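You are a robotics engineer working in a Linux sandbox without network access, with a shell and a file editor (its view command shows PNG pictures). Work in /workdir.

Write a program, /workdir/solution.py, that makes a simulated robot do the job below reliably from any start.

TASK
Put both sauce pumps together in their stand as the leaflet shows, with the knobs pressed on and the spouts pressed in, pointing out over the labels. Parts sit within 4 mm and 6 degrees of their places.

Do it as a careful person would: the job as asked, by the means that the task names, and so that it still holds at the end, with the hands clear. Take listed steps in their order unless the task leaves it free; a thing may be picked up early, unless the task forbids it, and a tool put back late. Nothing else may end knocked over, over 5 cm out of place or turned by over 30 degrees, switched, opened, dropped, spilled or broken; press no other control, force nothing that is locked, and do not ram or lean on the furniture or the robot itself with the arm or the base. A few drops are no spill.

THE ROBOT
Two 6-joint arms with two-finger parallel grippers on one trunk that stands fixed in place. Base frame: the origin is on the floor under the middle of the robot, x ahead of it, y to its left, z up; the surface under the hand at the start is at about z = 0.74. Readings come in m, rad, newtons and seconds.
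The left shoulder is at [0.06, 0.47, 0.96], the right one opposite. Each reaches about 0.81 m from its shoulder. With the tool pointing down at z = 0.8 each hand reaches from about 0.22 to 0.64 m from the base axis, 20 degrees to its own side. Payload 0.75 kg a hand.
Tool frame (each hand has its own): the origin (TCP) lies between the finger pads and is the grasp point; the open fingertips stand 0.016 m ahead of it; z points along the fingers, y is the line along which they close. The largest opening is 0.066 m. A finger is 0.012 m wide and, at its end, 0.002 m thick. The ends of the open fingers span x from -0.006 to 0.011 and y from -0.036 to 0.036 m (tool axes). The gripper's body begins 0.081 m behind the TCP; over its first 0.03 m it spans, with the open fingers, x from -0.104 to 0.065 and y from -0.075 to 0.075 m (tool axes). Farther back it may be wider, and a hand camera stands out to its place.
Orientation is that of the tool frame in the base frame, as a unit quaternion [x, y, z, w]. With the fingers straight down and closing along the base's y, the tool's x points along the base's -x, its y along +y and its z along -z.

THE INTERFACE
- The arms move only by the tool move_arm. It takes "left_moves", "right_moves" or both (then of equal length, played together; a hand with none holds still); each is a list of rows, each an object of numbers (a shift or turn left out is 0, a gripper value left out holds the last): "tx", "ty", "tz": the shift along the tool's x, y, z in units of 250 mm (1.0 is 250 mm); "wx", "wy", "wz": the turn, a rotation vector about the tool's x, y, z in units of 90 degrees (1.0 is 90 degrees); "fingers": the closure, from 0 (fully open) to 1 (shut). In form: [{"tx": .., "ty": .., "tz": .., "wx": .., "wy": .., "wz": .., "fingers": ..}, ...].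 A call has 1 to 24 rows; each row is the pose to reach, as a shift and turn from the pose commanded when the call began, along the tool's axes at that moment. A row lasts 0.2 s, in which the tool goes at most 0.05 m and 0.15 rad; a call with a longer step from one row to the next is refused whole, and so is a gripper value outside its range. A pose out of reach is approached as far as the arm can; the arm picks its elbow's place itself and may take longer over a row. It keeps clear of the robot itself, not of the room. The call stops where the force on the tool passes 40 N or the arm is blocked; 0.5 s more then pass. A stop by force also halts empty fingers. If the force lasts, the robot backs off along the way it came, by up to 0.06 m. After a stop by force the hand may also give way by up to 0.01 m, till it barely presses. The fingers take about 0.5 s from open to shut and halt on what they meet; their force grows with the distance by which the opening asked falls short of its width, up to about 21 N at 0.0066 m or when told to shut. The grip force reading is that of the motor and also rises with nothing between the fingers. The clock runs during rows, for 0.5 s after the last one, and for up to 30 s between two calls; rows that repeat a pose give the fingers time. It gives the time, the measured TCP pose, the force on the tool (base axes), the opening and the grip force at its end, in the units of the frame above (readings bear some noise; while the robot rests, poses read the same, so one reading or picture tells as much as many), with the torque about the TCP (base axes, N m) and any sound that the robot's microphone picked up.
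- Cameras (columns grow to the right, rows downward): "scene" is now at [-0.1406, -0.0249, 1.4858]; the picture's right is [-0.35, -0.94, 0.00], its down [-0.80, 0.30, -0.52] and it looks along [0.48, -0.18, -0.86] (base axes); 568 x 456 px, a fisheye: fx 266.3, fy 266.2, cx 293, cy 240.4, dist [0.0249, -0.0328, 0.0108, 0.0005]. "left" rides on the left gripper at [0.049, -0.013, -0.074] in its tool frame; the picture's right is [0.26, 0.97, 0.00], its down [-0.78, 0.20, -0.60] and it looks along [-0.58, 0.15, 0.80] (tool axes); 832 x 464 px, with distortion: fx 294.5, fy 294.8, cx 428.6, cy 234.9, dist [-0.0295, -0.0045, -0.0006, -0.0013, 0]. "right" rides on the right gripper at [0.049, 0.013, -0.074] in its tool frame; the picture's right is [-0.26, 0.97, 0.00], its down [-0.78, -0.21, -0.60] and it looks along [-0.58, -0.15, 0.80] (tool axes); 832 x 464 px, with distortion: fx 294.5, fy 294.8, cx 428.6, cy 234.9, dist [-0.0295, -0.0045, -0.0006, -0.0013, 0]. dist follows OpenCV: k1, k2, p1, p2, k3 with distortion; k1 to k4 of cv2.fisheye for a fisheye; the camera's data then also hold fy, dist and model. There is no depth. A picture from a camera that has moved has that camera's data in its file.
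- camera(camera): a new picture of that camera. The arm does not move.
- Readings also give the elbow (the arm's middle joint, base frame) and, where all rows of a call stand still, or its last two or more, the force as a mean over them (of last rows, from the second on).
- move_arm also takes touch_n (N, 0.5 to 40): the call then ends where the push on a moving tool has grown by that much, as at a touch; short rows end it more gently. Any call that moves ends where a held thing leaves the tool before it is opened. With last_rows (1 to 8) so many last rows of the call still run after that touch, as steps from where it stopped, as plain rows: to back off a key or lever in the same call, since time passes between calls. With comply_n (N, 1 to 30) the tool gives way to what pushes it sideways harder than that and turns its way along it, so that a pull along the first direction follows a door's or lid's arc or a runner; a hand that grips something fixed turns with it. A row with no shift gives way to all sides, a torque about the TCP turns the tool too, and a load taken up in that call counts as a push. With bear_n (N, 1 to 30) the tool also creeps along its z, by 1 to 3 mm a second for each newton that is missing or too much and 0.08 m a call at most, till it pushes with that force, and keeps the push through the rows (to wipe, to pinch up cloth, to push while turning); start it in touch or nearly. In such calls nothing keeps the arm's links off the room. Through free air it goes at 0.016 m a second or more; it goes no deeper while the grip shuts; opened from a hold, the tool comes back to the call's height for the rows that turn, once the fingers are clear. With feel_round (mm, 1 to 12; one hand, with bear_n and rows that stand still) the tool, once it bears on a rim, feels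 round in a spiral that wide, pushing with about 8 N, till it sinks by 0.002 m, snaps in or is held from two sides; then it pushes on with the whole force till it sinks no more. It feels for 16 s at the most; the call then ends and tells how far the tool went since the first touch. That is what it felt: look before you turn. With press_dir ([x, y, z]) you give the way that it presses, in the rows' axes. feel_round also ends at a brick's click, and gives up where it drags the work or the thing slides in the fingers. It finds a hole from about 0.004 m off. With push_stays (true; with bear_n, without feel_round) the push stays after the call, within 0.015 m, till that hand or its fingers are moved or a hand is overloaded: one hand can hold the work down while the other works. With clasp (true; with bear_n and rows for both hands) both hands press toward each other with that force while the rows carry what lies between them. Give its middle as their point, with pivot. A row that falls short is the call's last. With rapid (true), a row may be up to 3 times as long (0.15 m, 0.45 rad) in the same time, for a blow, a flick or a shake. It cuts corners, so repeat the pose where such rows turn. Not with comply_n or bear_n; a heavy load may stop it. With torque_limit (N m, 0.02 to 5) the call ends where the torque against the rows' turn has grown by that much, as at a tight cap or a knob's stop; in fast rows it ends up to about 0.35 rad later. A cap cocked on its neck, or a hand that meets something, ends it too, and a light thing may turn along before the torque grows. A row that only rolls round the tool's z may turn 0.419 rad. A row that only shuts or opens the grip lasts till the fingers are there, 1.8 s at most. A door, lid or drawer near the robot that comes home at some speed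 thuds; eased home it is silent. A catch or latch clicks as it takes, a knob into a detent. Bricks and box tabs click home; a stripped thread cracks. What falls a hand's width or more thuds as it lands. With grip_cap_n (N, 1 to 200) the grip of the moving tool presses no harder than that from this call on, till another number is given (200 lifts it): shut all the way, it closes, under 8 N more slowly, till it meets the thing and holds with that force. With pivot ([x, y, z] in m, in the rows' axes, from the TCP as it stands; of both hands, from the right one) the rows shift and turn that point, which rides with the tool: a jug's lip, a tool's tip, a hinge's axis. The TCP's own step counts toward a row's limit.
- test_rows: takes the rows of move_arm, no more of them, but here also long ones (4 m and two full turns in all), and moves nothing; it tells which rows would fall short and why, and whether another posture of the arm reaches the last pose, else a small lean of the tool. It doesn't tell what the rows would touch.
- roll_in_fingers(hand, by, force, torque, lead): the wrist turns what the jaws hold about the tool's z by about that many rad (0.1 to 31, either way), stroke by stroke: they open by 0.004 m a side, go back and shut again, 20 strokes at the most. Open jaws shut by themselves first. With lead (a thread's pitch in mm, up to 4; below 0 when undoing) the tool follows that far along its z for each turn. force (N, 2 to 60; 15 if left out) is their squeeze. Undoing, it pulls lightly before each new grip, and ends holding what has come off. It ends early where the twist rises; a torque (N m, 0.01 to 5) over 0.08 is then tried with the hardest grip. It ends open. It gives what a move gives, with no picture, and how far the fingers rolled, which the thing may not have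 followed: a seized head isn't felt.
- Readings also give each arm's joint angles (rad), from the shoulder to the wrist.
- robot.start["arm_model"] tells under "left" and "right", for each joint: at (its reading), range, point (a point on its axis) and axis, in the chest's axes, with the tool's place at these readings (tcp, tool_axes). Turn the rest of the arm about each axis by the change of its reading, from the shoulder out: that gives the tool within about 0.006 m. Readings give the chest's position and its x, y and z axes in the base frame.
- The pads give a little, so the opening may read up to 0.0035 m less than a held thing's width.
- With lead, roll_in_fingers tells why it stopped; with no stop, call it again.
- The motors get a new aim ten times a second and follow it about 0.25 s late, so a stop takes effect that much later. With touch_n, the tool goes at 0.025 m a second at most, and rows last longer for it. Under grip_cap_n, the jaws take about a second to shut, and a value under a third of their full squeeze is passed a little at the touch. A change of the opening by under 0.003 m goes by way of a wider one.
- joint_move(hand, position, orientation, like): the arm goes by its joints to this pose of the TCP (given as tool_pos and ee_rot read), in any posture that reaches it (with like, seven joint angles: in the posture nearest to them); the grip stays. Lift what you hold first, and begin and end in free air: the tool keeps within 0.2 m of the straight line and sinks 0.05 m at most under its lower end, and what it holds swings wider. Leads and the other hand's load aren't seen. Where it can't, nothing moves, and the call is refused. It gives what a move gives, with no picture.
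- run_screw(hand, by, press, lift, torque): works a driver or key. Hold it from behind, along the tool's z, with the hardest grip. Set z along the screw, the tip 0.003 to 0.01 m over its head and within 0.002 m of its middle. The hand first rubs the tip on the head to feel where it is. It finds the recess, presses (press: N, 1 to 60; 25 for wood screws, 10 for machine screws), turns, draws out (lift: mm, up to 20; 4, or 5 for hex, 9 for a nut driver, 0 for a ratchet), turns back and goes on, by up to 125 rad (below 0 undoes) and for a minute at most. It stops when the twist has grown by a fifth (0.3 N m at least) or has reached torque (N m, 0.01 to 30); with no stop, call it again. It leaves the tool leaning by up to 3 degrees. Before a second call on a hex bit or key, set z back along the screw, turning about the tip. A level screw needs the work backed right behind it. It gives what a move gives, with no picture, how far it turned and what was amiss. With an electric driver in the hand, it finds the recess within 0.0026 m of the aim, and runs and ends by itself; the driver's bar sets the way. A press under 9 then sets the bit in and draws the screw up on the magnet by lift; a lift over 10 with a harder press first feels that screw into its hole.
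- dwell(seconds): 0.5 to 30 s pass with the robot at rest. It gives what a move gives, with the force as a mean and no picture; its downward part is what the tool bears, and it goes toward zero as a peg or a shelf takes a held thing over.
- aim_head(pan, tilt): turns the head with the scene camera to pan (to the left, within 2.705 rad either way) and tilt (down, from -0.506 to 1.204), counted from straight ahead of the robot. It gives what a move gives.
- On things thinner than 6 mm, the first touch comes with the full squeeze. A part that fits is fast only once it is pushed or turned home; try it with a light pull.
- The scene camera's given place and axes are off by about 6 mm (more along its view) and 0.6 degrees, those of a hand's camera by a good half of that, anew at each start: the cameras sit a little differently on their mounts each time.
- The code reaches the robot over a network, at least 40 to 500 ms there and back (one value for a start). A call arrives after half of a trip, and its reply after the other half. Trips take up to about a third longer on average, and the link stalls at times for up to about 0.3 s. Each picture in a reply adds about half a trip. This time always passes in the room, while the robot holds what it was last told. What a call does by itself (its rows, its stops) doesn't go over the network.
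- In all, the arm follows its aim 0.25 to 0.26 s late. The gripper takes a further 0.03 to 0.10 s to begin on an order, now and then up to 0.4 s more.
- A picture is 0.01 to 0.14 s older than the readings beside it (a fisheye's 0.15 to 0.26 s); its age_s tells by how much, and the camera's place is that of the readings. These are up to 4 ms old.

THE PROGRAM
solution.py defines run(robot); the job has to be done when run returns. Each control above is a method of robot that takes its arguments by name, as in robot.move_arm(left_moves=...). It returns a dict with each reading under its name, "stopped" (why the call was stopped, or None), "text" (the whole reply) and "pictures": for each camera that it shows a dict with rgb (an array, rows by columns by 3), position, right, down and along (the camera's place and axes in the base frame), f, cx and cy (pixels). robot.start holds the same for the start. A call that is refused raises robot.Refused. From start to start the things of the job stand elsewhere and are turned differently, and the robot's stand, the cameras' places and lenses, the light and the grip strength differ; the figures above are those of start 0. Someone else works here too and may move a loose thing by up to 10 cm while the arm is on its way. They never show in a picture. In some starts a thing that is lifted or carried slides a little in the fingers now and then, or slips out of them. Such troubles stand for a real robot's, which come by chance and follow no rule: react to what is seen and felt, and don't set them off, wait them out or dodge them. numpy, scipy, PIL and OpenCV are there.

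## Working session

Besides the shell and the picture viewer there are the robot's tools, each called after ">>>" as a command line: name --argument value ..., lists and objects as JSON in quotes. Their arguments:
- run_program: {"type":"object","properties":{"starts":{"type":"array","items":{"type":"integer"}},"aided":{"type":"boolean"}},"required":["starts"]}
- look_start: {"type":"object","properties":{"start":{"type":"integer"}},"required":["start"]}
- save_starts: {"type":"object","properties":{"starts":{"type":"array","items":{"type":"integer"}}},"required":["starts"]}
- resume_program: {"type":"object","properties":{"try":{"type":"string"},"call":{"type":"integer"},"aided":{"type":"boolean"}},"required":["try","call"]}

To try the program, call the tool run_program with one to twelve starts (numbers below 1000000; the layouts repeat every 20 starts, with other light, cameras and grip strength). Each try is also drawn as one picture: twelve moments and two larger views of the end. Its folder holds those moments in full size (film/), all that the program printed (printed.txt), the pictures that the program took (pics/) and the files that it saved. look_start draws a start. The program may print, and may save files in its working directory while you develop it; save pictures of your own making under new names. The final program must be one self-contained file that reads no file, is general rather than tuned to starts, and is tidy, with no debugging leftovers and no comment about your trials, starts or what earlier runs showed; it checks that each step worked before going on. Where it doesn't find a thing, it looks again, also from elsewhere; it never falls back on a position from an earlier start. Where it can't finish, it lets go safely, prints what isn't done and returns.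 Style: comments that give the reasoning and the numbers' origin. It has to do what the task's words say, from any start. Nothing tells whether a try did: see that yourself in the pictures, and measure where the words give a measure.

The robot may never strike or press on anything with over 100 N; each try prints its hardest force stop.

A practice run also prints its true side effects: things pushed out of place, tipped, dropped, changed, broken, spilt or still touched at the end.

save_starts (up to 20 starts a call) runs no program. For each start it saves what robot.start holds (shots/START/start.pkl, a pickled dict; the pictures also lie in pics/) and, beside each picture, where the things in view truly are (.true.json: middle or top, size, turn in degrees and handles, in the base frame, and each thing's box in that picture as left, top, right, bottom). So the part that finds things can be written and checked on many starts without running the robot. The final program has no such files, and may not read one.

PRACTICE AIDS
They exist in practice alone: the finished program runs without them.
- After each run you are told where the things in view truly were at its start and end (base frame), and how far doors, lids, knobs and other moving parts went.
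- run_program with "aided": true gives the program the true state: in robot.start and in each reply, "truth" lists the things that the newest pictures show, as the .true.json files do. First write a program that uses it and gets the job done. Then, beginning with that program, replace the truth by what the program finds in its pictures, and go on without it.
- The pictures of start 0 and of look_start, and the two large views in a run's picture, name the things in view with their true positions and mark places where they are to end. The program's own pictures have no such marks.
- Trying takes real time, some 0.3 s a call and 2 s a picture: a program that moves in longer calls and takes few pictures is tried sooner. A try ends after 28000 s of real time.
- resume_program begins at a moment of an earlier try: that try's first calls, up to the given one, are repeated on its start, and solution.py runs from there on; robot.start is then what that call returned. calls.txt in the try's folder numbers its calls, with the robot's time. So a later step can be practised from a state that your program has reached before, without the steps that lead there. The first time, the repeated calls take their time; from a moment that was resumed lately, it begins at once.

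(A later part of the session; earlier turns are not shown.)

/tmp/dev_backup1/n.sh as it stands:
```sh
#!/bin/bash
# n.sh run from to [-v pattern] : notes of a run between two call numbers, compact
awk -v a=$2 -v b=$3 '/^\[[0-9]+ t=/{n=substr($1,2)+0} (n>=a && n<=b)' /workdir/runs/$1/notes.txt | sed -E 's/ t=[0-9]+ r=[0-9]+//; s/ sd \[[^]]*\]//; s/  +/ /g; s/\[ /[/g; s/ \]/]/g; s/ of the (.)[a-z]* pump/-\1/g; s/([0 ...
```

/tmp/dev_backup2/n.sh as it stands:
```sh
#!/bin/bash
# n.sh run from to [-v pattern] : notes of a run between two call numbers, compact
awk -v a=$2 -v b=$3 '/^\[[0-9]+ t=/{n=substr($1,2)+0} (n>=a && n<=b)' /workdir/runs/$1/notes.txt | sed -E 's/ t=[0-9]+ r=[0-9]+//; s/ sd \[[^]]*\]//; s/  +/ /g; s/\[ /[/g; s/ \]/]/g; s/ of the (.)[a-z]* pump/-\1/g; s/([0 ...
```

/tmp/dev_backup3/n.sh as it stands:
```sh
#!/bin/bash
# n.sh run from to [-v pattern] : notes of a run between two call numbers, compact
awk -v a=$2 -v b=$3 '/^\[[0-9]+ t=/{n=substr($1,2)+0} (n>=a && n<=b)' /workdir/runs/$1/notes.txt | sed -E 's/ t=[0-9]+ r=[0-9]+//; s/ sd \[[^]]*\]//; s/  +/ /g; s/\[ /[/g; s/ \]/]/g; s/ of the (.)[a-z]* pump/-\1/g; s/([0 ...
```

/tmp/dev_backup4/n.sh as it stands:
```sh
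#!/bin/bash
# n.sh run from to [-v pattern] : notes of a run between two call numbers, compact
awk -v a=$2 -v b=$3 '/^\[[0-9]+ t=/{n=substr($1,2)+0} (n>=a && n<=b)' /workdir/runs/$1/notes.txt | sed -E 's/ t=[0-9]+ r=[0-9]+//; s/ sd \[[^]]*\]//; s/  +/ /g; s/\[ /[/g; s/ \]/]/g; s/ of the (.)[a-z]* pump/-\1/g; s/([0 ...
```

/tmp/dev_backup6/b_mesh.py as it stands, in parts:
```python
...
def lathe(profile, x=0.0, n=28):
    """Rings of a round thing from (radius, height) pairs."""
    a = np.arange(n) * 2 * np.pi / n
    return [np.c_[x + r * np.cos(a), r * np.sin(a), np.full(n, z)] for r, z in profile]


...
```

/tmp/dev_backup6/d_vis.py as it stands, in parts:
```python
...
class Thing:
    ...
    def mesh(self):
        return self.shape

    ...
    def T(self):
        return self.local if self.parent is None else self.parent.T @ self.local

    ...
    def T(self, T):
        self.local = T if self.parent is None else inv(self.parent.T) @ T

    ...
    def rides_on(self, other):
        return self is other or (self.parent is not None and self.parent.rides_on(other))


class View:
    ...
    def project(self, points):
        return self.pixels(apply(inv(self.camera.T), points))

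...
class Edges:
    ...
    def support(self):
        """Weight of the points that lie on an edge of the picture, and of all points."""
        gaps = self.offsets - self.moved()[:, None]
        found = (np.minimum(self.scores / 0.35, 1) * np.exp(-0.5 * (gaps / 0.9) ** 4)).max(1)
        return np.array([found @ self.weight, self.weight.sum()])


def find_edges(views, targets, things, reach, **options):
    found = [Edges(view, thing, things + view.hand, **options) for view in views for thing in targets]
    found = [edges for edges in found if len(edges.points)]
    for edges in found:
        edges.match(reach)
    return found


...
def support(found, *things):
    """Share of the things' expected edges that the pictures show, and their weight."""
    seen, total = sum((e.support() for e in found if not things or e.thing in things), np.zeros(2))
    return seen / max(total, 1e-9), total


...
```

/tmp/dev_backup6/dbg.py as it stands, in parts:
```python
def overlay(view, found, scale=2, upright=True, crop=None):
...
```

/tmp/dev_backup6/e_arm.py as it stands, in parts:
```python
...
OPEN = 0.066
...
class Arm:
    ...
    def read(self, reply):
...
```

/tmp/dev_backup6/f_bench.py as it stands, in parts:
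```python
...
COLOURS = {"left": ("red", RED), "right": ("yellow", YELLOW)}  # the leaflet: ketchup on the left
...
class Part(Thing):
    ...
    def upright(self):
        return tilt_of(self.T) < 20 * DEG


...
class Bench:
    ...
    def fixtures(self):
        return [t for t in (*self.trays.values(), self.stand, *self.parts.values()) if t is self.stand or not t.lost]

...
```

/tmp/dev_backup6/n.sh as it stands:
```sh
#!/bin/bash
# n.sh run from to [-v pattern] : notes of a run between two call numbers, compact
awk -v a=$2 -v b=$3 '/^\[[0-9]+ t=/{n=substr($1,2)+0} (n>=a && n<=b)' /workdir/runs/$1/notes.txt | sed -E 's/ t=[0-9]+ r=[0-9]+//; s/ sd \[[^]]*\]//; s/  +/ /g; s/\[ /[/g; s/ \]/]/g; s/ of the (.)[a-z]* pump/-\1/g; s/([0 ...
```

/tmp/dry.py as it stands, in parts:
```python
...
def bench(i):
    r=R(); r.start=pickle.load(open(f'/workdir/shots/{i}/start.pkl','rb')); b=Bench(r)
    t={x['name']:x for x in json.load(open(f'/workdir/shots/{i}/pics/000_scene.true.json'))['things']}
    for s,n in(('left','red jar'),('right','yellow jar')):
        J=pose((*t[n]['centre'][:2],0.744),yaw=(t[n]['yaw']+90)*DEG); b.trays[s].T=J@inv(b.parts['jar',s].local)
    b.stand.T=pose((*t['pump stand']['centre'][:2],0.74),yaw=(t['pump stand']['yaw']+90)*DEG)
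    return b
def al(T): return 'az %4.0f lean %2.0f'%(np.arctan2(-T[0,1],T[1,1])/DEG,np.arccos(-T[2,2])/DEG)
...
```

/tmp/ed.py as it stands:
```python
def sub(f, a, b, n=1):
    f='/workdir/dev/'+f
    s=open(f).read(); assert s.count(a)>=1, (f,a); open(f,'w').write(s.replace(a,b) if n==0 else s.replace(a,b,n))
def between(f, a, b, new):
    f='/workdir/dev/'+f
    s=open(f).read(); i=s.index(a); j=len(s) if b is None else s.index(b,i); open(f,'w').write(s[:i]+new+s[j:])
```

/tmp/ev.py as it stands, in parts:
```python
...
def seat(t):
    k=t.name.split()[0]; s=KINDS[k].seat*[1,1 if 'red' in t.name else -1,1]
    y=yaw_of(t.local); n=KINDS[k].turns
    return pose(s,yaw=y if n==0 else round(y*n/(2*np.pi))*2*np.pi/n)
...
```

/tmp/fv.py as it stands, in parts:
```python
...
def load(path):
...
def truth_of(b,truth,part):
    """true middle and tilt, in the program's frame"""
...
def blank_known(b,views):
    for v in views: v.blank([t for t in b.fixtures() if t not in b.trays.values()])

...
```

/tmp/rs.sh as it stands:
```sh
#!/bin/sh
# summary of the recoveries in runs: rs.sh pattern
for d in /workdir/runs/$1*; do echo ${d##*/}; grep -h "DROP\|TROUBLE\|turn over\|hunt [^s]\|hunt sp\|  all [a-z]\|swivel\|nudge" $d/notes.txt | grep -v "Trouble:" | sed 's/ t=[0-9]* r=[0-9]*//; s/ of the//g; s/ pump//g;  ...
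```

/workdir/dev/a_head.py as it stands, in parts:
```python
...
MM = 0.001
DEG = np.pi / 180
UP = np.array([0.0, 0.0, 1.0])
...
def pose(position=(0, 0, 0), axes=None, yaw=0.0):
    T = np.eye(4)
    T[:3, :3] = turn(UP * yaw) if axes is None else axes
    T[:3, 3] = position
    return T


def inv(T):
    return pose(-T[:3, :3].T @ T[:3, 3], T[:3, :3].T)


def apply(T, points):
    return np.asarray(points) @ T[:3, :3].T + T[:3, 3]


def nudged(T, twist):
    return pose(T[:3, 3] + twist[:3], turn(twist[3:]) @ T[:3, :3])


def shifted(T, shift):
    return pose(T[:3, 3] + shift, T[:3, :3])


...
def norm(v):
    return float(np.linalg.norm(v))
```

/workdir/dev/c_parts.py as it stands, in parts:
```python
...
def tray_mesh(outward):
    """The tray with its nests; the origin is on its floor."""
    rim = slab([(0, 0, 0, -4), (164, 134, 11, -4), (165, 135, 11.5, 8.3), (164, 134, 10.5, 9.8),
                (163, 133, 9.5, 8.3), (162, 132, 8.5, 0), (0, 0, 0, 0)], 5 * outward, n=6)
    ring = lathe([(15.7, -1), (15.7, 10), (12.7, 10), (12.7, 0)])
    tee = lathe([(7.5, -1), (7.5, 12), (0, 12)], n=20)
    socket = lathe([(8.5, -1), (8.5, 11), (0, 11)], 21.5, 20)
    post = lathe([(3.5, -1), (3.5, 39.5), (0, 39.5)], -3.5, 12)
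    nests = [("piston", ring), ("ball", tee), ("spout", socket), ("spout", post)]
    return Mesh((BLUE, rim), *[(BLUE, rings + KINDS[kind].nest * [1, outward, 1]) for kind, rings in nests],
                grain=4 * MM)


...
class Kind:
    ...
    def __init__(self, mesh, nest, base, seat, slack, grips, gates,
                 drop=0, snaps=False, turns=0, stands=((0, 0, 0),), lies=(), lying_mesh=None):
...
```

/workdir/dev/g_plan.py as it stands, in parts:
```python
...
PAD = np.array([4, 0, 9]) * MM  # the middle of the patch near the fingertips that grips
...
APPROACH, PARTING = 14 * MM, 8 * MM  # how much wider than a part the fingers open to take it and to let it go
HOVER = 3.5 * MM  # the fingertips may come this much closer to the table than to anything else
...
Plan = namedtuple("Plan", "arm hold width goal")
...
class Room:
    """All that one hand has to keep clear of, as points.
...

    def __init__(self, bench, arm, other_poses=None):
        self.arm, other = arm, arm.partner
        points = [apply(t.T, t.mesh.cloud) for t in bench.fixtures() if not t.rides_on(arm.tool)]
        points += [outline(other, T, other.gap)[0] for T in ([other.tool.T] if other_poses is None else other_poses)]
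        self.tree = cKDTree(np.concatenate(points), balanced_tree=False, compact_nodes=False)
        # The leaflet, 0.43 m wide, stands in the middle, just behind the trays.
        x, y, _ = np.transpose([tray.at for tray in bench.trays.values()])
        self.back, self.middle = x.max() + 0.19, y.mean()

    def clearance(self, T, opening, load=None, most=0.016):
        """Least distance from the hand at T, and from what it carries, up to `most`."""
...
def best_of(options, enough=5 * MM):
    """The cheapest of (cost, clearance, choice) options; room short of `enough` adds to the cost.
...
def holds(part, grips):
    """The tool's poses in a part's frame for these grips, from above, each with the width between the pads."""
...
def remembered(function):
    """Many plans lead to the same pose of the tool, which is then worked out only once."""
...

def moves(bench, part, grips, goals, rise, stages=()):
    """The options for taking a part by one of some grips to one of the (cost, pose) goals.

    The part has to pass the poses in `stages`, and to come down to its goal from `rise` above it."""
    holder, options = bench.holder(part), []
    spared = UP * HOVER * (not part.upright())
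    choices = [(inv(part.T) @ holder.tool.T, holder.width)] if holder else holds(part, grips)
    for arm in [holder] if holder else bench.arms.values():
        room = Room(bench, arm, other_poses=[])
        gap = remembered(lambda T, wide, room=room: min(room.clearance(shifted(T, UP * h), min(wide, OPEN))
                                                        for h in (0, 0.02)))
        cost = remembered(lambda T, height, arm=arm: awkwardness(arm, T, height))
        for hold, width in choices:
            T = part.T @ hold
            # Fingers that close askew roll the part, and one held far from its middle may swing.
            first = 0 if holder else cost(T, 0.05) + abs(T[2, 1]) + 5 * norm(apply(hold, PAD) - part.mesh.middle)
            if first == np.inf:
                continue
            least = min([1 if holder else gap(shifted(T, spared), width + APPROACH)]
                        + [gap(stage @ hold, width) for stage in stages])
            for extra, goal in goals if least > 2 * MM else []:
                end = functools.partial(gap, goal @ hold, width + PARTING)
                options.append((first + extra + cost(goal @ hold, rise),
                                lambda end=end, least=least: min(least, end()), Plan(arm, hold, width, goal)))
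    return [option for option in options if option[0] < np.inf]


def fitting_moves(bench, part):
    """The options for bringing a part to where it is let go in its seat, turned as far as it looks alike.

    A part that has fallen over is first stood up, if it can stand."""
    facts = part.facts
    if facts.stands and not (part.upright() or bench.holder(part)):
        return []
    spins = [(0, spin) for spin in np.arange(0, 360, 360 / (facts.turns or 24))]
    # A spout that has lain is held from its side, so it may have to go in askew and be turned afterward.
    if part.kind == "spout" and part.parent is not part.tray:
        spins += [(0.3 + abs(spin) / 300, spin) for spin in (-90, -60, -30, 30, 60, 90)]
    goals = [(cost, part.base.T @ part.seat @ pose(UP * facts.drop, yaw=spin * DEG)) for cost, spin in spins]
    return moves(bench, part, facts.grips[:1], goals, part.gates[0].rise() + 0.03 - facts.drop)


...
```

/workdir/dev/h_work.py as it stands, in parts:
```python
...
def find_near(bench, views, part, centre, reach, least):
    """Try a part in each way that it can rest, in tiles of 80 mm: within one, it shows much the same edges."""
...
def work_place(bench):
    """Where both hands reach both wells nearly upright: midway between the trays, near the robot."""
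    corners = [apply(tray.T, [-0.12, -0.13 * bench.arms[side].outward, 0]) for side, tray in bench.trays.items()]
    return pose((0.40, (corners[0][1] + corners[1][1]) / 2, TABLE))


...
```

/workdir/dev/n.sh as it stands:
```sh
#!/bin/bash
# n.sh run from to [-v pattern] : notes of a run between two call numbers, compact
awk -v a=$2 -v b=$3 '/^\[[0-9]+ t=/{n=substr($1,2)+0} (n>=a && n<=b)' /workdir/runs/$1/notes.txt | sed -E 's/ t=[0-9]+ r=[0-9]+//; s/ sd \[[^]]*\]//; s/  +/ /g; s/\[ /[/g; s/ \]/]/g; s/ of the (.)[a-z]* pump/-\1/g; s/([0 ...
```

```bash
cd /workdir; sh /tmp/rs.sh 027 70
```

```text
027_start48
[76] DROP barrel yellow [657.8 -336.98 794.59] tilt 25
[79] TROUBLE 0 the barrel yellow missing
[87] hunt barrel yellow 1 0.68 [657.88 -335.26 788.11] [0.31 0.14]
[134] DROP ball yellow [431.11 -221.79 797.11] tilt 2
[137] TROUBLE 0 the ball yellow missing
 all valve ball [448 -275 752] t72
[146] hunt ball yellow 1 0.74 [451.04 -269.32 751.9 ] [0.42 -1.19]
 all valve ball [407 -95 764] t75
[176] DROP spring yellow [505.07 -228.58 787.36] tilt 3
[179] TROUBLE 0 the spring yellow missing
[188] hunt spring yellow 1 0.69 [507.34 -230.84 760.2 ] [1.69 -7.14]
 all valve ball [406 -95 764] t75
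[223] DROP piston yellow [676.3 159.78 787.09] tilt 2
[226] TROUBLE 0 the piston yellow missing
 all valve ball [406 -95 764] t75; yellow piston [645 161 756] t102
[234] hunt piston yellow 27 0.8 [639.49 170.66 757.74] [98.87 -55.14]
[234] turn over left [0.34 0.23 0.74] [0. 75. 32.3 67.5] [-0.32 0.09 34.95]
[254] TROUBLE 1 the piston yellow missing
 all valve ball [406 -95 764] t75
[263] hunt piston yellow 1 0.84 [344.86 228.81 779.44] [0.31 -0.98]
[302] DROP lid yellow [482.96 -378.31 788.94] tilt 3
[305] TROUBLE 0 the lid yellow missing
[314] hunt lid yellow 1 0.75 [483.87 -378.95 757.13] [1.76 -0.72]
[363] DROP spout yellow [569.98 -293.73 792.57] tilt 3
[366] TROUBLE 0 the spout yellow missing
 all spout [544 -307 750] t92
[375] hunt spout yellow 27 0.49 [548.02 -299.54 748.01] [86.26 73.37]
[375] turn over right [0.34 -0.23 0.75] [94. 45. 12.19 19. ] [-0. -2.46 21.16]
[383] TROUBLE 1 something is in the right hand's way
 all spout [545 -306 750] t93
[398] TROUBLE 2 the spout yellow missing
 all spout [547 -302 750] t92
[410] hunt spout yellow 27 0.4 [557.35 -252.33 746.23] [97.41 -100.2 ]
[410] TROUBLE 3 no hand can take the spout yellow
[412] TROUBLE 4 no hand can take the spout yellow
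[414] TROUBLE 5 no hand can take the spout yellow
[416] TROUBLE 6 no hand can take the spout yellow
[425] DROP knob yellow [475.4 222.78 785.88] tilt 3
[428] TROUBLE 0 the knob yellow missing
 all spout [547 -302 750] t92; yellow knob [519 189 756] t180
[437] hunt knob yellow 27 0.78 [515.84 196.83 755.47] [179.02 171.33]
[437] turn over left [0.34 0.16 0.77] [180. 135. 6.9 7.5] [-0. 0. 13.]
[456] TROUBLE 1 the knob yellow missing
[465] hunt knob yellow 27 0.74 [340.48 162.07 753.09] [178.94 -177.38]
[465] turn over left [0.34 0.31 0.76] [90. -90. 36.53 53.98] [-0. 0. 13.]
[483] TROUBLE 2 the knob yellow missing
 all spout [547 -302 750] t92; yellow knob [345 293 756] t90
[492] hunt knob yellow 27 0.79 [339.79 297.02 754.22] [90.36 1.88]
[492] turn over left [0.34 0.16 0.74] [0. -120. 37.94 52.5 ] [0. -0. 21.]
[511] TROUBLE 3 the knob yellow missing
 all spout [547 -302 750] t92
[520] hunt knob yellow 1 0.71 [339.59 158.74 753.51] [1.27 8.5 ]
027_start50
[70] DROP barrel red [729.38 243.48 789.2 ] tilt 25
[73] TROUBLE 0 the barrel red missing
 all barrel [657 239 759] t90
[81] hunt barrel red 27 0.83 [671.34 243.76 758.42] [89.57 -94.01]
[81] turn over left [0.35 0.16 0.74] [0. -120. 29.82 60. ] [-0. 0. 55.]
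[101] TROUBLE 1 the barrel red missing
[110] hunt barrel red 1 0.57 [351.29 157.13 780.07] [0.43 0.85]
[160] DROP ball red [469.8 153.89 801.36] tilt 2
[163] TROUBLE 0 the ball red missing
 all valve ball [678 320 752] t8
[178] hunt ball red 1 0.42 [695. 324.05 750.5 ] [0.43 0.43]
 all valve ball [386 14 764] t76
[208] DROP spring red [552.49 160.56 790.98] tilt 3
[211] TROUBLE 0 the spring red missing
 all spring [565 135 755] t90
[220] hunt spring red 27 0.45 [579.49 138.3 754.3 ] [90.51 83.3 ]
[220] turn over left [0.35 0.16 0.78] [180. 150. 37.47 52.5 ] [-0.13 0.47 7. ]
[240] TROUBLE 1 the spring red missing
 all spring [338 154 758] t180
[249] hunt spring red 1 0.6 [351.78 157.01 757.48] [5.11 -2.43]
 all valve ball [386 14 764] t76; spring [386 15 792] t180
[282] DROP piston red [682.57 -251.04 789.18] tilt 3
[285] TROUBLE 0 the piston red missing
 all valve ball [386 14 764] t76; spring [386 15 792] t180; red piston [642 -224 757] t103
[293] hunt piston red 27 0.59 [657.64 -219.89 757.8 ] [97.84 -112.34]
[293] turn over right [0.35 -0.21 0.74] [0. 150. 40.18 60. ] [-1.9 1.1 34.69]
[313] TROUBLE 1 the piston red missing
 all valve ball [386 14 764] t76; spring [386 15 792] t180
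[322] hunt piston red 1 0.81 [350.57 -209.46 781.07] [0.15 4.54]
[359] DROP lid red [517.93 315.98 781.66] tilt 3
[362] TROUBLE 0 the lid red missing
[371] hunt lid red 1 0.73 [517.78 316.34 756.43] [0.96 0.66]
[417] DROP spout red [605.82 230.06 793.94] tilt 3
[420] TROUBLE 0 the spout red missing
 all spout [525 292 750] t92
[429] hunt spout red 27 0.48 [538.92 296.84 749.99] [92.93 -172.95]
[460] TROUBLE 1 the spout red does not sit right
[462] TROUBLE 2 no hand can turn the spout red
 swivel(bench, part)
 File "solution.py", line 1952, in swivel
[464] TROUBLE 3 no hand can turn the spout red
 swivel(bench, part)
 File "solution.py", line 1952, in swivel
[466] TROUBLE 4 no hand can turn the spout red
 swivel(bench, part)
 File "solution.py", line 1952, in swivel
[468] TROUBLE 5 no hand can turn the spout red
 swivel(bench, part)
 File "solution.py", line 1952, in swivel
[477] DROP knob red [478.91 -288.96 785.69] tilt 3
[480] TROUBLE 0 the knob red missing
 all red knob [511 -295 756] t180
[489] hunt knob red 27 0.83 [528.13 -291.48 755.61] [179.73 178.97]
[489] turn over right [0.35 -0.21 0.77] [180. -135. 0.27 0. ] [0. -0. 13.]
[507] TROUBLE 1 the knob red missing
[516] hunt knob red 27 0.8 [347.48 -214.69 752.67] [178.94 172.15]
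[516] turn over right [0.33 -0.36 0.76] [90. 90. 36.54 53.98] [-0.03 -0.01 14.96]
[534] TROUBLE 2 the knob red missing
 all red knob [317 -354 756] t90
[543] hunt knob red 27 0.8 [333.07 -350.37 755.33] [90.07 -7.99]
[543] turn over right [0.35 -0.21 0.74] [0. 135. 37.57 52.5 ] [-0. 0. 21.]
[562] TROUBLE 3 the knob red missing
[571] hunt knob red 1 0.82 [348.01 -205.6 752.83] [1.07 -0.82]
```

```bash
cd /workdir; bash dev/n.sh 027_start50 429 462 "hand \[|reach|File|\^|stand \[" | cut -c1-190 | head -70
```

```text
[429] needed
[429] hunt spout-r 96 trials [0.1 0.1 0.0 0.0 0.1 0.0 0.0 0.0 0.0 0.0 0.0] 0.1 [550.2 260.3 750.4] [96.0 -168.5]
[429] hunt spout-r 864 trials [0.4 0.2 0.1 0.1 0.1 0.0 0.1 0.0 0.1 0.1 0.1 0.2 0.0 0.1 0.1 0.1 0.1 0.1 0.1 0.0 0.1 0.1 0.1 0.1 0.1 0.0 0.0 0.1 0.0 0.1 0.0 0.0 0.0 0.1 0.0 0.0 0.0 0.1 0.1 0.1
[429] hunt spout-r 27 trials [0.4 0.3 0.4 0.3 0.4 0.3 0.3 0.3 0.3] 0.4 [538.9 296.8 749.9] [92.9 -172.9]
[429] ===== spout-r
[429] plan left lean 68.0 [-0.5 1.0 1.1 0.5 1.1 0.6] [-1.3 1.0 1.1 1.2 1.3 -2.1]
[432] spout-r [-0.6 0.3 0.1 0.4 0.0 0.7] [0.6 123.6]
[432] needed spout-r [0.6 123.6]
[434] spout-r [0.0 -0.0 0.3 0.1 -0.4 -0.3] [0.7 123.7]
[434] needed spout-r [0.7 123.7]
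[435] at grasp [1.1 -0.2 0.5 -0.1 0.0 0.0]
[436] gap 0.0136 moved [1.0 0.2 1.5 0.1 0.1 0.3]
[437] lifted, gap 0.0136
[438] grip [-0.3 -0.3 1.2 2.0 0.2 0.4] [0.6 100.1]
[438] needed spout-r [0.6 100.1]
[442] grip [0.4 0.1 -0.6 0.9 -2.1 0.4] [0.6 148.]
[442] seen [0.0 -0.4 27.5] [0.9 -2.1 -0.3] pad [1.2 -4.7 20.9]
[443] down 0.0 [0.6 0.8 0.5] [-0.5 1. 1.]
[445] grip [0.4 0.2 -0.0 0.1 0.0 0.1] [0.7 141.6]
[445] seen [0.7 0.7 7.9] [0.2 0.2 0.4] pad [1.4 -5.2 21.]
[448] down 6.0 [0.9 -0.0 7.5] [0. -1.1 1.]
[449] down 0.0 [0.7 -0.7 4.5] [-1.2 0.3 3.6]
[450] down 0.0 [0.7 -1.0 6.8] [-2.4 5.6 6.4]
[451] press 7 [0.9 -1.0 -5.7] [-1.1 0. 8.6]
[452] !!! heard: snap
[452] press 10 [0.7 -1.0 -9.8] [0.6 -0.9 9.6]
[453] above seat [0.6 -1.0 -0.1]
[460] spout-r [0.1 0.2 -0.8 -0.6 1.0 -1.4] [0.6 73.9]
[460] placed spout-r [0.1 0.2 -0.8 -1.3 0.3 -91.4] [0.6 73.9]
[460] TROUBLE 1 the spout-r does not sit right
[460] Traceback (most recent call last):
 return step(bench, *arguments)
 inspect(bench, part)
 raise Trouble(f"the {part.name} does not sit right")
<run_path>.Trouble: the spout-r does not sit right

[460] truth red jar [0 49 55] t0 z8-103; barrel [1 49 56] t0 z12-100; red piston [1 49 110] t0 z70-151; lid [1 49 108] t0 z96-121; spout [-29 70 133] t2 z109-157
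[460] all 
[462] ===== spout-r
[462] TROUBLE 2 no hand can turn the spout-r
[462] Traceback (most recent call last):
 return step(bench, *arguments)
 swivel(bench, part)
 raise Trouble(f"no hand can turn the {part.name}")
<run_path>.Trouble: no hand can turn the spout-r

[462] truth red jar [0 49 55] t0 z8-103; barrel [1 49 56] t0 z12-100; red piston [1 49 110] t0 z70-151; lid [1 49 108] t0 z96-121; spout [-29 70 133] t2 z109-157
[462] all 
```

```bash
cd /workdir; bash dev/n.sh 027_start48 366 410 "hand \[|File|\^|stand \[|truth" | cut -c1-190 | head -50; ls runs/027_start48 | grep "o03[789]\|o04[01]\|views"; cat dev/mont.py dev/crop.py; cat /tmp/fv.py
```

```text
[366] TROUBLE 0 the spout-y is not where it was
[366] Traceback (most recent call last):
 self.aim([self.q] * 2)
 self.check_load()
 raise Missing(part)
<run_path>.Missing: the spout-y is not where it was

[366] all spout [544 -307 750] t92
[371] needed
[373] needed
[375] needed
[375] hunt spout-y 96 trials [0.4 0.2 0.2 0.2 0.2 0.2 0.1 0.1 0.1 0.1 0.1] 0.4 [548.0 -300.1 749.8] [93.9 73.5]
[375] hunt spout-y 27 trials [0.4 0.4 0.4 0.4 0.4 0.4 0.4 0.4 0.3] 0.4 [548.0 -299.5 748.0] [86.2 73.3]
[375] hunt spout-y 864 trials [0.4 0.2 0.2 0.2 0.2 0.2 0.1 0.1 0.1 0.1 0.1 0.1 0.2 0.0 0.2 0.0 0.1 0.1 0.1 0.2 0.1 0.1 0.0 0.0 0.1 0.1 0.1 0.0 0.1 0.0 0.0 0.1 0.1 0.0 0.1 0.1 0.1 0.1 0.1 0.1
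[375] hunt spout-y 27 trials [0.4 0.4 0.4 0.4 0.4 0.4 0.4 0.4 0.3] 0.4 [548.0 -299.5 748.0] [86.2 73.3]
[375] ===== spout-y
[375] turn over right [0.3 -0.2 0.7] [94. 45. 12.1 19.] [-0. -2.4 21.1]
[377] spout-y [0.3 -0.0 0.3 -0.4 0.4 -1.4] [0.5 129.2]
[377] needed spout-y [0.5 129.2]
[379] spout-y [-0.1 -0.2 -0.2 -0.4 -0.8 -0.4] [0.4 119.9]
[379] needed spout-y [0.4 119.9]
[380] reach [1.4 7.4 5.8]
[381] reach [1.3 7.4 5.6]
[382] reach [1.2 7.4 5.5]
[383] reach [1.1 7.3 5.5]
[383] TROUBLE 1 something is in the right hand's way
[383] Traceback (most recent call last):
 grasp(bench, part, plan)
 arm.reach(part.T @ hold, aside=2 * MM, height=1.5 * MM)
 raise Trouble(f"something is in the {self.side} hand's way")
<run_path>.Trouble: something is in the right hand's way

[383] all spout [545 -306 750] t93
[387] ===== spout-y
[387] plan right lean 60.0 [0.5 0.9 1.2 -0.6 0.8 -1.8] [0.5 0.7 1.6 1.3 1.0 -2.2]
[390] spout-y [2.0 1.5 0.1 -0.6 0.6 1.2] [0.4 100.9]
[390] needed spout-y [0.4 100.9]
[392] spout-y [0.2 -0.1 0.1 0.3 0.4 -0.0] [0.6 113.3]
[392] needed spout-y [0.6 113.3]
[393] reach [-0.2 0.4 1.9]
[394] reach [-0.1 0.4 1.8]
[395] reach [0.5 0.5 1.8]
[396] reach [0.8 1.6 2.3]
[396] at grasp [0.8 1.6 2.3 0.2 -0.1 0.2]
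[397] gap 0.0135 moved [0.8 1.1 2.5 0.1 -0.0 0.5]
[398] !!! stopped in row 7 (right hand): the held thing left the tool; the commanded pose is now the measured one
[398] TROUBLE 2 the spout-y is not where it was
[398] Traceback (most recent call last):
 self.aim(aims + aims[-1:])
 self.check_load()
o0371_look_0.jpg
o0373_look_0.jpg
o0375_hunt_0.jpg
o0375_hunt_1.jpg
o0375_hunt_2.jpg
o0375_look_0.jpg
o0377_look_0.jpg
o0379_look_0.jpg
o0390_look_0.jpg
o0392_look_0.jpg
o0406_look_0.jpg
o0408_look_0.jpg
o0410_hunt_0.jpg
o0410_hunt_1.jpg
o0410_hunt_2.jpg
o0410_look_0.jpg
o0419_look_0.jpg
views0087.pkl
views0146.pkl
views0188.pkl
views0234.pkl
views0263.pkl
views0314.pkl
views0375.pkl
views0410.pkl
views0437.pkl
views0465.pkl
views0492.pkl
views0520.pkl
import sys, cv2, numpy as np
# usage: mont.py out cols rot scale files...
out, cols, rot, sc = sys.argv[1], int(sys.argv[2]), int(sys.argv[3]), float(sys.argv[4])
ims=[]
for f in sys.argv[5:]:
    im=cv2.imread(f)
    if rot: im=im[::-1,::-1]
    im=cv2.resize(im,None,fx=sc,fy=sc,interpolation=cv2.INTER_CUBIC if sc>1 else cv2.INTER_AREA)
    cv2.putText(im,f.split('/')[-1],(5,18),0,0.6,(0,255,0),1)
    ims.append(im)
h=max(i.shape[0] for i in ims); w=max(i.shape[1] for i in ims)
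ims=[cv2.copyMakeBorder(i,0,h-i.shape[0],0,w-i.shape[1],0) for i in ims]
while len(ims)%cols: ims.append(np.zeros_like(ims[0]))
cv2.imwrite(out,np.vstack([np.hstack(ims[i:i+cols]) for i in range(0,len(ims),cols)]))
import sys, cv2, numpy as np
# crop.py out cols size file:x,y,half ...   (coordinates in the upright picture)
out, cols, S = sys.argv[1], int(sys.argv[2]), int(sys.argv[3]); ims=[]
for a in sys.argv[4:]:
    f,c=a.split(':'); x,y,h=map(float,c.split(','))
    im=cv2.imread(f)[::-1,::-1].copy(); k=S/(2*h)
    M=np.array([[k,0,S/2-k*x],[0,k,S/2-k*y]])
    im=cv2.warpAffine(im,M,(S,S),flags=cv2.INTER_CUBIC)
    im=(255*(im/255.)**0.8).astype(np.uint8)
    cv2.putText(im,f.split('/')[-1][:-4],(3,14),0,0.45,(0,255,0),1); ims.append(im)
while len(ims)%cols: ims.append(np.zeros_like(ims[0]))
cv2.imwrite(out,np.vstack([np.hstack(ims[i:i+cols]) for i in range(0,len(ims),cols)]))
import pickle,glob,sys,re,time,os
for f in sorted(glob.glob('/workdir/dev/[a-h]_*.py')): exec(open(f).read())
exec(open('/workdir/dev/dbg.py').read())
np.set_printoptions(precision=2, suppress=True, linewidth=220)
V=os.environ.get('V'); DOUBT={}
def note(*a):
    if V: print('   ',*a)
def show(*a): pass
class R: pass
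r=R(); r.start=pickle.load(open('/workdir/shots/0/start.pkl','rb')); B=Bench(r)
def load(path):
    rec,vs,point,truth=pickle.load(open(path,'rb')); b=B
    names={t.name:t for t in (*b.trays.values(),b.stand,*b.parts.values())}
    for n,(p,local,T,lost) in rec.items():
        t=names[n]; t.parent=names.get(p); t.local=local if (p is None or p in names) else T; t.lost=lost
    views=[]; a=b.arms['left']
    for arm in b.arms.values(): arm.tool.T=pose((0,arm.outward*2,2))
    for pic,T,cam,hand in vs:
        tool=Thing('tool',None,T); v=View(pic,Thing('camera',None,cam,tool)); v.hand=[Thing('finger',f.mesh,l,tool) for f,l in zip(a.tips+a.stubs,hand)]; views.append(v)
    return b,views,point,truth[0] if truth else []
def cases(pattern):
    """first views after each DROP"""
    for d in sorted(glob.glob('/workdir/runs/'+pattern)):
        files=sorted(glob.glob(d+'/views*.pkl')); notes=open(d+'/notes.txt').read()
        for m in re.finditer(r'\[(\d+) [^\]]*\] DROP (\w+) of the (\w+)',notes):
            f=[f for f in files if int(f[-8:-4])>int(m.group(1))]
            if f: yield f[0],(m.group(2),'left' if m.group(3)=='red' else 'right')
def truth_of(b,truth,part):
    """true middle and tilt, in the program's frame"""
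    tr=[t for t in truth if 'centre' in t]; known=[p for p in b.parts.values() if not p.lost and p.parent is not None]
    C=np.array([apply(p.T,p.mesh.middle) for p in known]); off=[]
    for t in tr:
        d=C-t['centre']; k=np.linalg.norm(d,axis=1).argmin()
        if norm(d[k])<.02 and known[k].kind in t['name']: off.append(d[k])
    off=np.median(off,0)
    twins=[apply(p.T,p.mesh.middle) for p in b.parts.values() if p.kind==part.kind and p is not part]
    c=[(np.array(t['centre'])+off,t['tilt']) for t in tr if part.kind in t['name'] and norm(np.array(t['centre'])+off-twins[0])>.02]
    return min(c,key=lambda c:norm(c[0]-part.tray.at)) if c else (np.zeros(3),-1)
def blank_known(b,views):
    for v in views: v.blank([t for t in b.fixtures() if t not in b.trays.values()])

def at_call(run,call):
    """bench as at a call: things from the last views, arms from the log"""
    f=[f for f in sorted(glob.glob(f'/workdir/runs/{run}/views*.pkl')) if int(f[-8:-4])<=call][-1]
    b,views,point,truth=load(f); st=pickle.load(open([s for s in sorted(glob.glob(f'/workdir/runs/{run}/state*.pkl')) if int(s[-8:-4])<=call][-1],'rb'))
    r=[r for c,n,k,r in pickle.load(open(f'/workdir/runs/{run}/log.pkl','rb')) if c<=call and 'left_tool_pos' in r][-1]
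    for s,a in b.arms.items(): a.offsets=st['arms'][s]['offsets']; a.camera.local=st['arms'][s]['cam']; a.read(r)
    part=[p for p in b.parts.values() if p.lost][0]
    return b,views,point,truth,part
def al(T): return 'az %4.0f lean %2.0f'%(np.arctan2(-T[0,1],T[1,1])/DEG,np.arccos(-T[2,2])/DEG)
```

```bash
cd /workdir/runs/027_start48; python ../../dev/mont.py /tmp/m.png 2 1 0.55 o0375_hunt_0.jpg o0379_look_0.jpg o0392_look_0.jpg o0410_hunt_0.jpg; cd /workdir; export OMP_NUM_THREADS=1; cat > /tmp/sw.py <<'EOF'
exec(open('/tmp/dry.py').read().split("if __name__")[0]); exec(open('/workdir/dev/h_work.py').read())
def note(*a): pass
b=bench(10); b.stand.T=work_place(b)
for side in COLOURS:
  part=b.parts['spout',side]
  for p in b.parts.values():
    if p is part: break
    p.parent,p.local=p.base,p.seat
  for spin in (-90,-60,60,90):
    part.parent=part.base; part.local=nudged(part.seat@pose(yaw=spin*DEG),np.r_[0,0,-.0008,-1.3*DEG,0,0])
    st=[part.T@pose(yaw=a) for a in np.linspace(0,-spin*DEG,16)[1:]]
    o=moves(b,part,part.facts.grips[:1],[(0,part.base.T@part.seat)],.02,st); o2=moves(b,part,part.facts.grips[:1],[(0,part.base.T@part.seat)],.02)
    c,p=best_of(o); print(side,spin,len(o),len(o2),c,p and (p.arm.side,al(part.T@p.hold)))
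EOF
python /tmp/sw.py
```

```text
left -90 0 9 inf None
left -60 0 22 inf None
left 60 0 38 inf None
left 90 0 9 inf None
right -90 0 15 inf None
right -60 0 30 inf None
right 60 0 21 inf None
right 90 0 8 inf None
```

View /tmp/m.png

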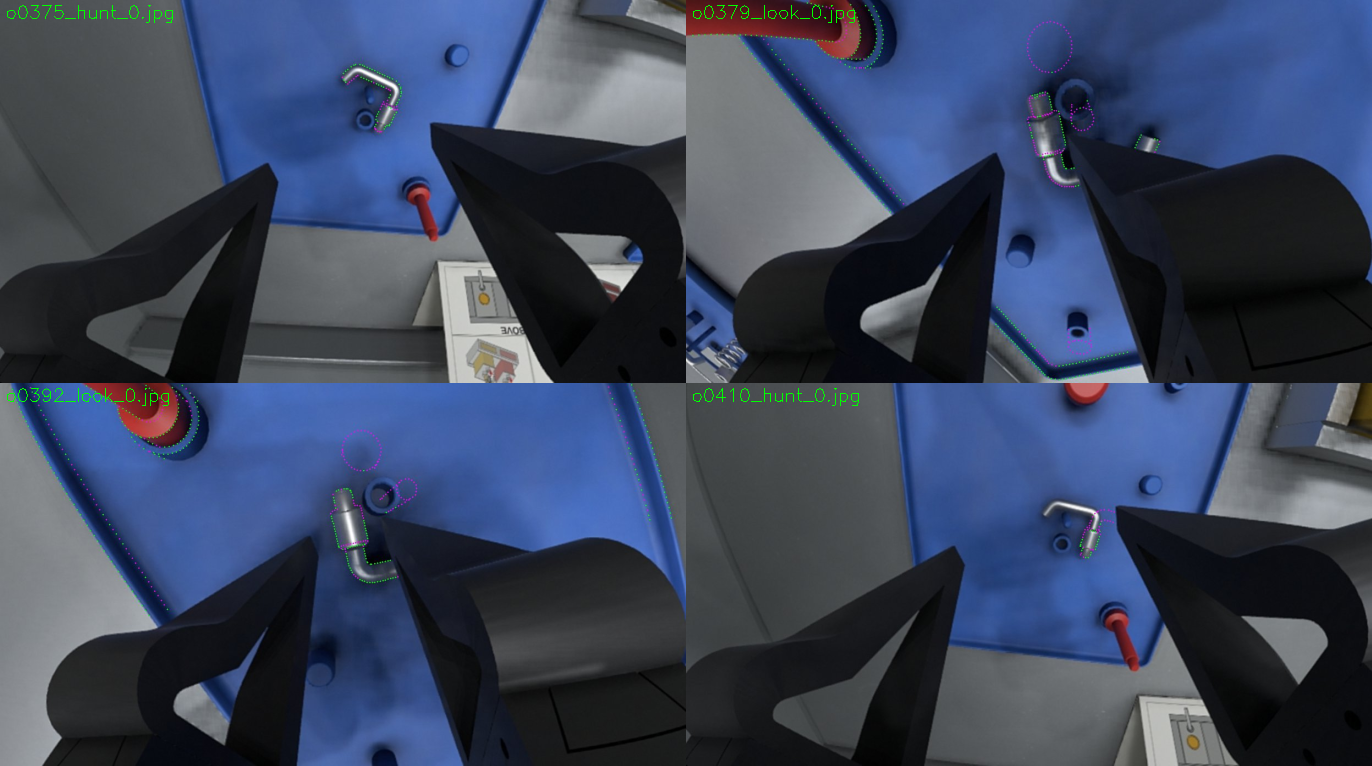

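```bash
cd /workdir; export OMP_NUM_THREADS=1; cat > /tmp/e54.py <<'EOF'
exec(open('/tmp/ed.py').read())
sub('c_parts.py','''    socket = lathe([(8.5, -1), (8.5, 11), (0, 11)], 21.5, 20)
    post = lathe([(3.5, -1), (3.5, 39.5), (0, 39.5)], -3.5, 12)''','''    socket = lathe([(8.5, -1), (8.5, 11), (5.5, 11), (5.5, 0)], n=20)
    post = lathe([(3.5, -1), (3.5, 39.5), (0, 39.5)], -25, 12)''')
sub('g_plan.py','''    def __init__(self, bench, arm, other_poses=None):
        self.arm, other = arm, arm.partner
        points = [apply(t.T, t.mesh.cloud) for t in bench.fixtures() if not t.rides_on(arm.tool)]''','''    def __init__(self, bench, arm, other_poses=None, without=None):
        self.arm, other = arm, arm.partner
        points = [apply(t.T, t.mesh.cloud) for t in bench.fixtures() if not t.rides_on(arm.tool) and t is not without]''')
between('g_plan.py','def moves(','def fitting_moves','''def leeway(room):
    """A function that tells a hand's clearance on its last 20 mm down to a pose, for an opening."""
    return remembered(lambda T, opening: min(room.clearance(shifted(T, UP * h), min(opening, OPEN)) for h in (0, 0.02)))


def moves(bench, part, grips, goals, rise, stages=()):
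    """The options for taking a part by one of some grips to one of the (cost, pose) goals.

    The part has to pass the poses in `stages`, and to come down to its goal from `rise` above it."""
    holder, options = bench.holder(part), []
    spared = UP * HOVER * (not part.upright())
    choices = [(inv(part.T) @ holder.tool.T, holder.width)] if holder else holds(part, grips)
    for arm in [holder] if holder else bench.arms.values():
        before, after = leeway(Room(bench, arm, [])), leeway(Room(bench, arm, [], without=part))
        cost = remembered(functools.partial(awkwardness, arm))
        for hold, width in choices:
            T = part.T @ hold
            # Fingers that close askew roll the part, and one held far from its middle may swing.
            first = 0 if holder else cost(T, 0.05) + abs(T[2, 1]) + 5 * norm(apply(hold, PAD) - part.mesh.middle)
            if first == np.inf:
                continue
            least = min([1 if holder else before(shifted(T, spared), width + APPROACH)]
                        + [after(stage @ hold, width) for stage in stages])
            for extra, goal in goals if least > 2 * MM else []:
                end = functools.partial(after, goal @ hold, width + PARTING)
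                options.append((first + extra + cost(goal @ hold, rise),
                                lambda end=end, least=least: min(least, end()), Plan(arm, hold, width, goal)))
    return [option for option in options if option[0] < np.inf]


''')
EOF
python /tmp/e54.py; python /tmp/sw.py > /tmp/o1.txt &
cat > /tmp/f7.py <<'EOF'
exec(open('/tmp/fv.py').read())
ims=[]
for c in sys.argv[1:]:
    b,views,point,truth=load(f'/workdir/runs/{c}.pkl'); part=[p for p in b.parts.values() if p.lost][0]; tr=truth_of(b,truth,part)
    blank_known(b,views); t0=time.time()
    ok=find_near(b,views,part,point,0,.4); print(c,ok,point,tr,time.time()-t0)
    for v in views:
        tg=[part,part.tray]; f=find_edges([v],tg,tg,3); print(support(f,part),support(f,part.tray)); im=overlay(v,f,3); u=(v.project(tr[0])*3).astype(int)
        ims.append(cv2.getRectSubPix(im,(380,330),tuple(map(float,u)))[::-1,::-1])
cv2.imwrite('/tmp/m.png',np.vstack([np.hstack(ims[i:i+3]) for i in range(0,len(ims),3)]))
EOF
V=1 python /tmp/f7.py 027_start48/views0375 027_start48/views0410 027_start50/views0429; wait; cat /tmp/o1.txt
```

```text
    hunt spout of the yellow pump 96 trials [0.52 0.35 0.23 0.24 0.26 0.28 0.19 0.18 0.16 0.18 0.2 ] 0.52 [ 548.05 -300.09  749.89] [94.14 73.5 ]
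    hunt spout of the yellow pump 27 trials [0.54 0.5  0.45 0.49 0.44 0.51 0.47 0.4  0.42] 0.54 [ 548.   -300.13  749.97] [94.29 73.54]
027_start48/views0375 True [ 0.55 -0.29  0.74] (array([ 0.54, -0.3 ,  0.75]), 92) 2.6605305671691895
(np.float64(0.6880119072816265), np.float64(89.5)) (np.float64(0.8459557243227306), np.float64(279.1))
(np.float64(0.44778595582298714), np.float64(86.19999999999999)) (np.float64(0.8227774674451523), np.float64(256.6))
(np.float64(0.5001299375109982), np.float64(62.35)) (np.float64(0.7486432022426203), np.float64(311.54999999999995))
    hunt spout of the yellow pump 96 trials [0.32 0.29 0.26 0.22 0.2  0.18 0.18 0.18 0.24 0.21 0.13] 0.32 [ 552.19 -296.02  749.91] [94.49 88.86]
    hunt spout of the yellow pump 27 trials [0.49 0.41 0.45 0.44 0.51 0.52 0.38 0.24 0.37] 0.52 [ 551.13 -294.7   749.74] [94.31 83.81]
027_start48/views0410 True [ 0.55 -0.3   0.74] (array([ 0.55, -0.29,  0.75]), 92) 2.541961908340454
(np.float64(0.5535169324183608), np.float64(93.5)) (np.float64(0.797904011982919), np.float64(288.95))
(np.float64(0.5582144886257292), np.float64(92.55)) (np.float64(0.843939617006726), np.float64(246.55))
(np.float64(0.5579208786659658), np.float64(67.75)) (np.float64(0.7695708343365423), np.float64(304.2))
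    hunt spout of the red pump 96 trials [0.14 0.14 0.09 0.08 0.1  0.07 0.06 0.05 0.08 0.07 0.08] 0.14 [550.2  260.34 750.45] [  96.06 -168.58]
027_start50/views0429 False [0.59 0.23 0.74] (array([0.54, 0.3 , 0.75]), 92) 1.9031665325164795
(np.float64(0.010405548389324401), np.float64(88.0)) (np.float64(0.8156386703880814), np.float64(250.45000000000002))
(np.float64(0.01656394061137803), np.float64(82.44999999999999)) (np.float64(0.7579094851367808), np.float64(247.75000000000003))
(np.float64(0.08340956293384112), np.float64(90.55)) (np.float64(0.7059784944468785), np.float64(248.89999999999998))
left -90 7 9 0.8886614232124252 ('left', 'az  -60 lean 11')
left -60 19 22 0.6177127786907937 ('left', 'az  -45 lean  6')
left 60 31 38 0.6881741415251421 ('left', 'az   30 lean  1')
left 90 3 9 1.1525998547518528 ('left', 'az  -60 lean 11')
right -90 3 15 1.0094238231968558 ('right', 'az  -60 lean 11')
right -60 24 30 0.5242824645694018 ('right', 'az  -30 lean  1')
right 60 20 21 0.4906523988944411 ('right', 'az   45 lean  1')
right 90 5 8 1.3677452065901639 ('right', 'az   75 lean 24')
```

View /tmp/m.png

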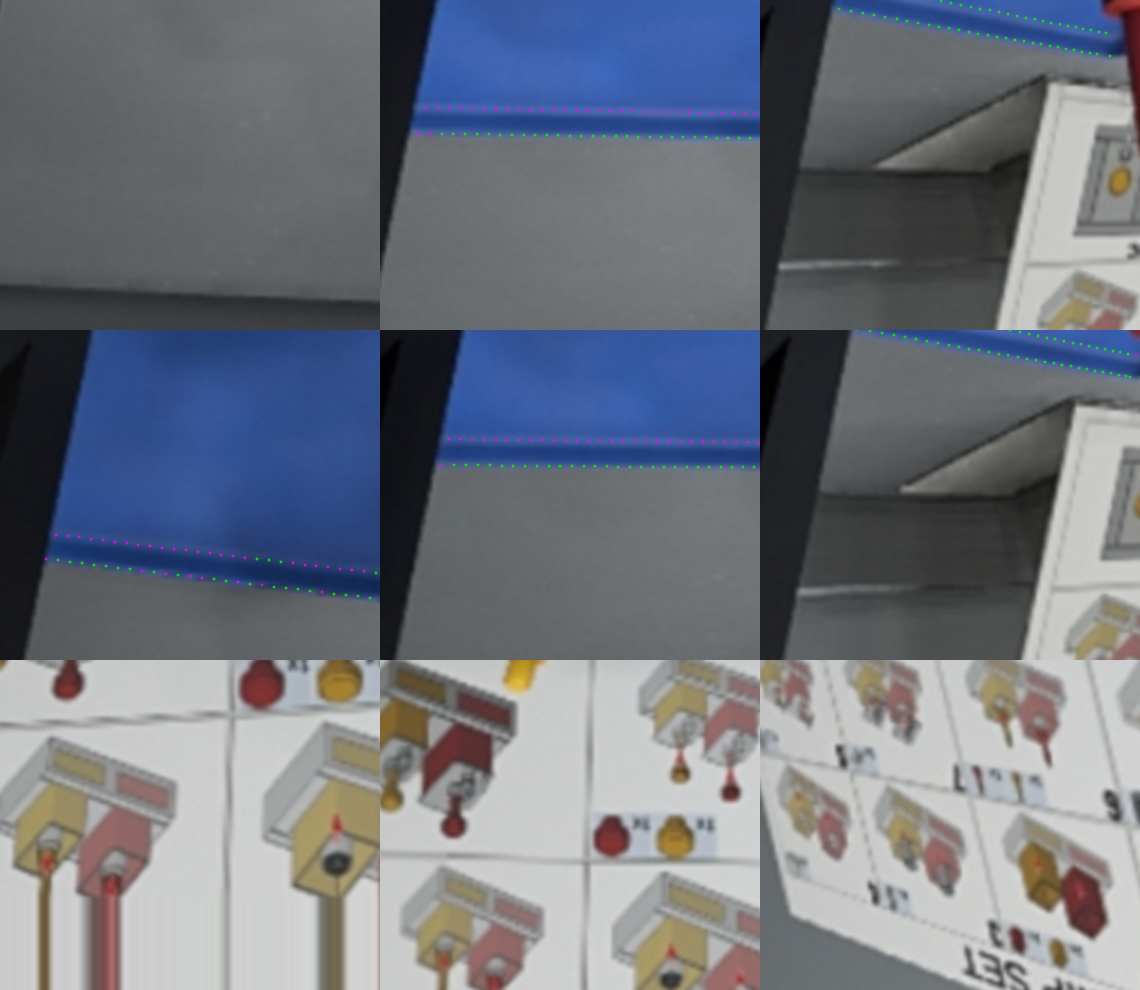

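```bash
cd /workdir; export OMP_NUM_THREADS=1; sed -i 's/im=overlay(v,f,3);/im=overlay(v,f,3)[::-1,::-1].copy();/; s/(380,330)/(300,260)/; s/ok=find_near(b,views,part,point,0,.4)/ok=find_near(b,views,part,floor_under(b,tr[0]),0,.4)/' /tmp/f7.py; V=1 python /tmp/f7.py 027_start48/views0375 027_start48/views0410 027_start50/views0429 | grep hunt
```

```text
    hunt spout of the yellow pump 96 trials [0.38 0.28 0.24 0.23 0.26 0.23 0.18 0.2  0.18 0.16 0.19] 0.38 [ 550.76 -299.45  751.29] [92.33 71.7 ]
    hunt spout of the yellow pump 27 trials [0.51 0.46 0.48 0.49 0.5  0.43 0.26 0.28 0.28] 0.51 [ 548.04 -300.09  749.85] [93.56 73.28]
    hunt spout of the yellow pump 96 trials [0.34 0.41 0.21 0.19 0.21 0.26 0.2  0.29 0.21 0.19 0.22] 0.41 [ 550.47 -293.96  749.27] [97.45 80.88]
    hunt spout of the yellow pump 27 trials [0.52 0.4  0.53 0.43 0.39 0.37 0.43 0.3  0.43] 0.53 [ 551.14 -294.73  749.62] [93.41 83.88]
    hunt spout of the red pump 96 trials [0.39 0.34 0.22 0.17 0.21 0.19 0.14 0.13 0.21 0.16 0.17] 0.39 [538.63 296.44 750.04] [  94.1  -174.28]
    hunt spout of the red pump 27 trials [0.46 0.44 0.34 0.31 0.41 0.38 0.38 0.33 0.26] 0.46 [538.94 296.72 749.9 ] [  92.96 -173.24]
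```

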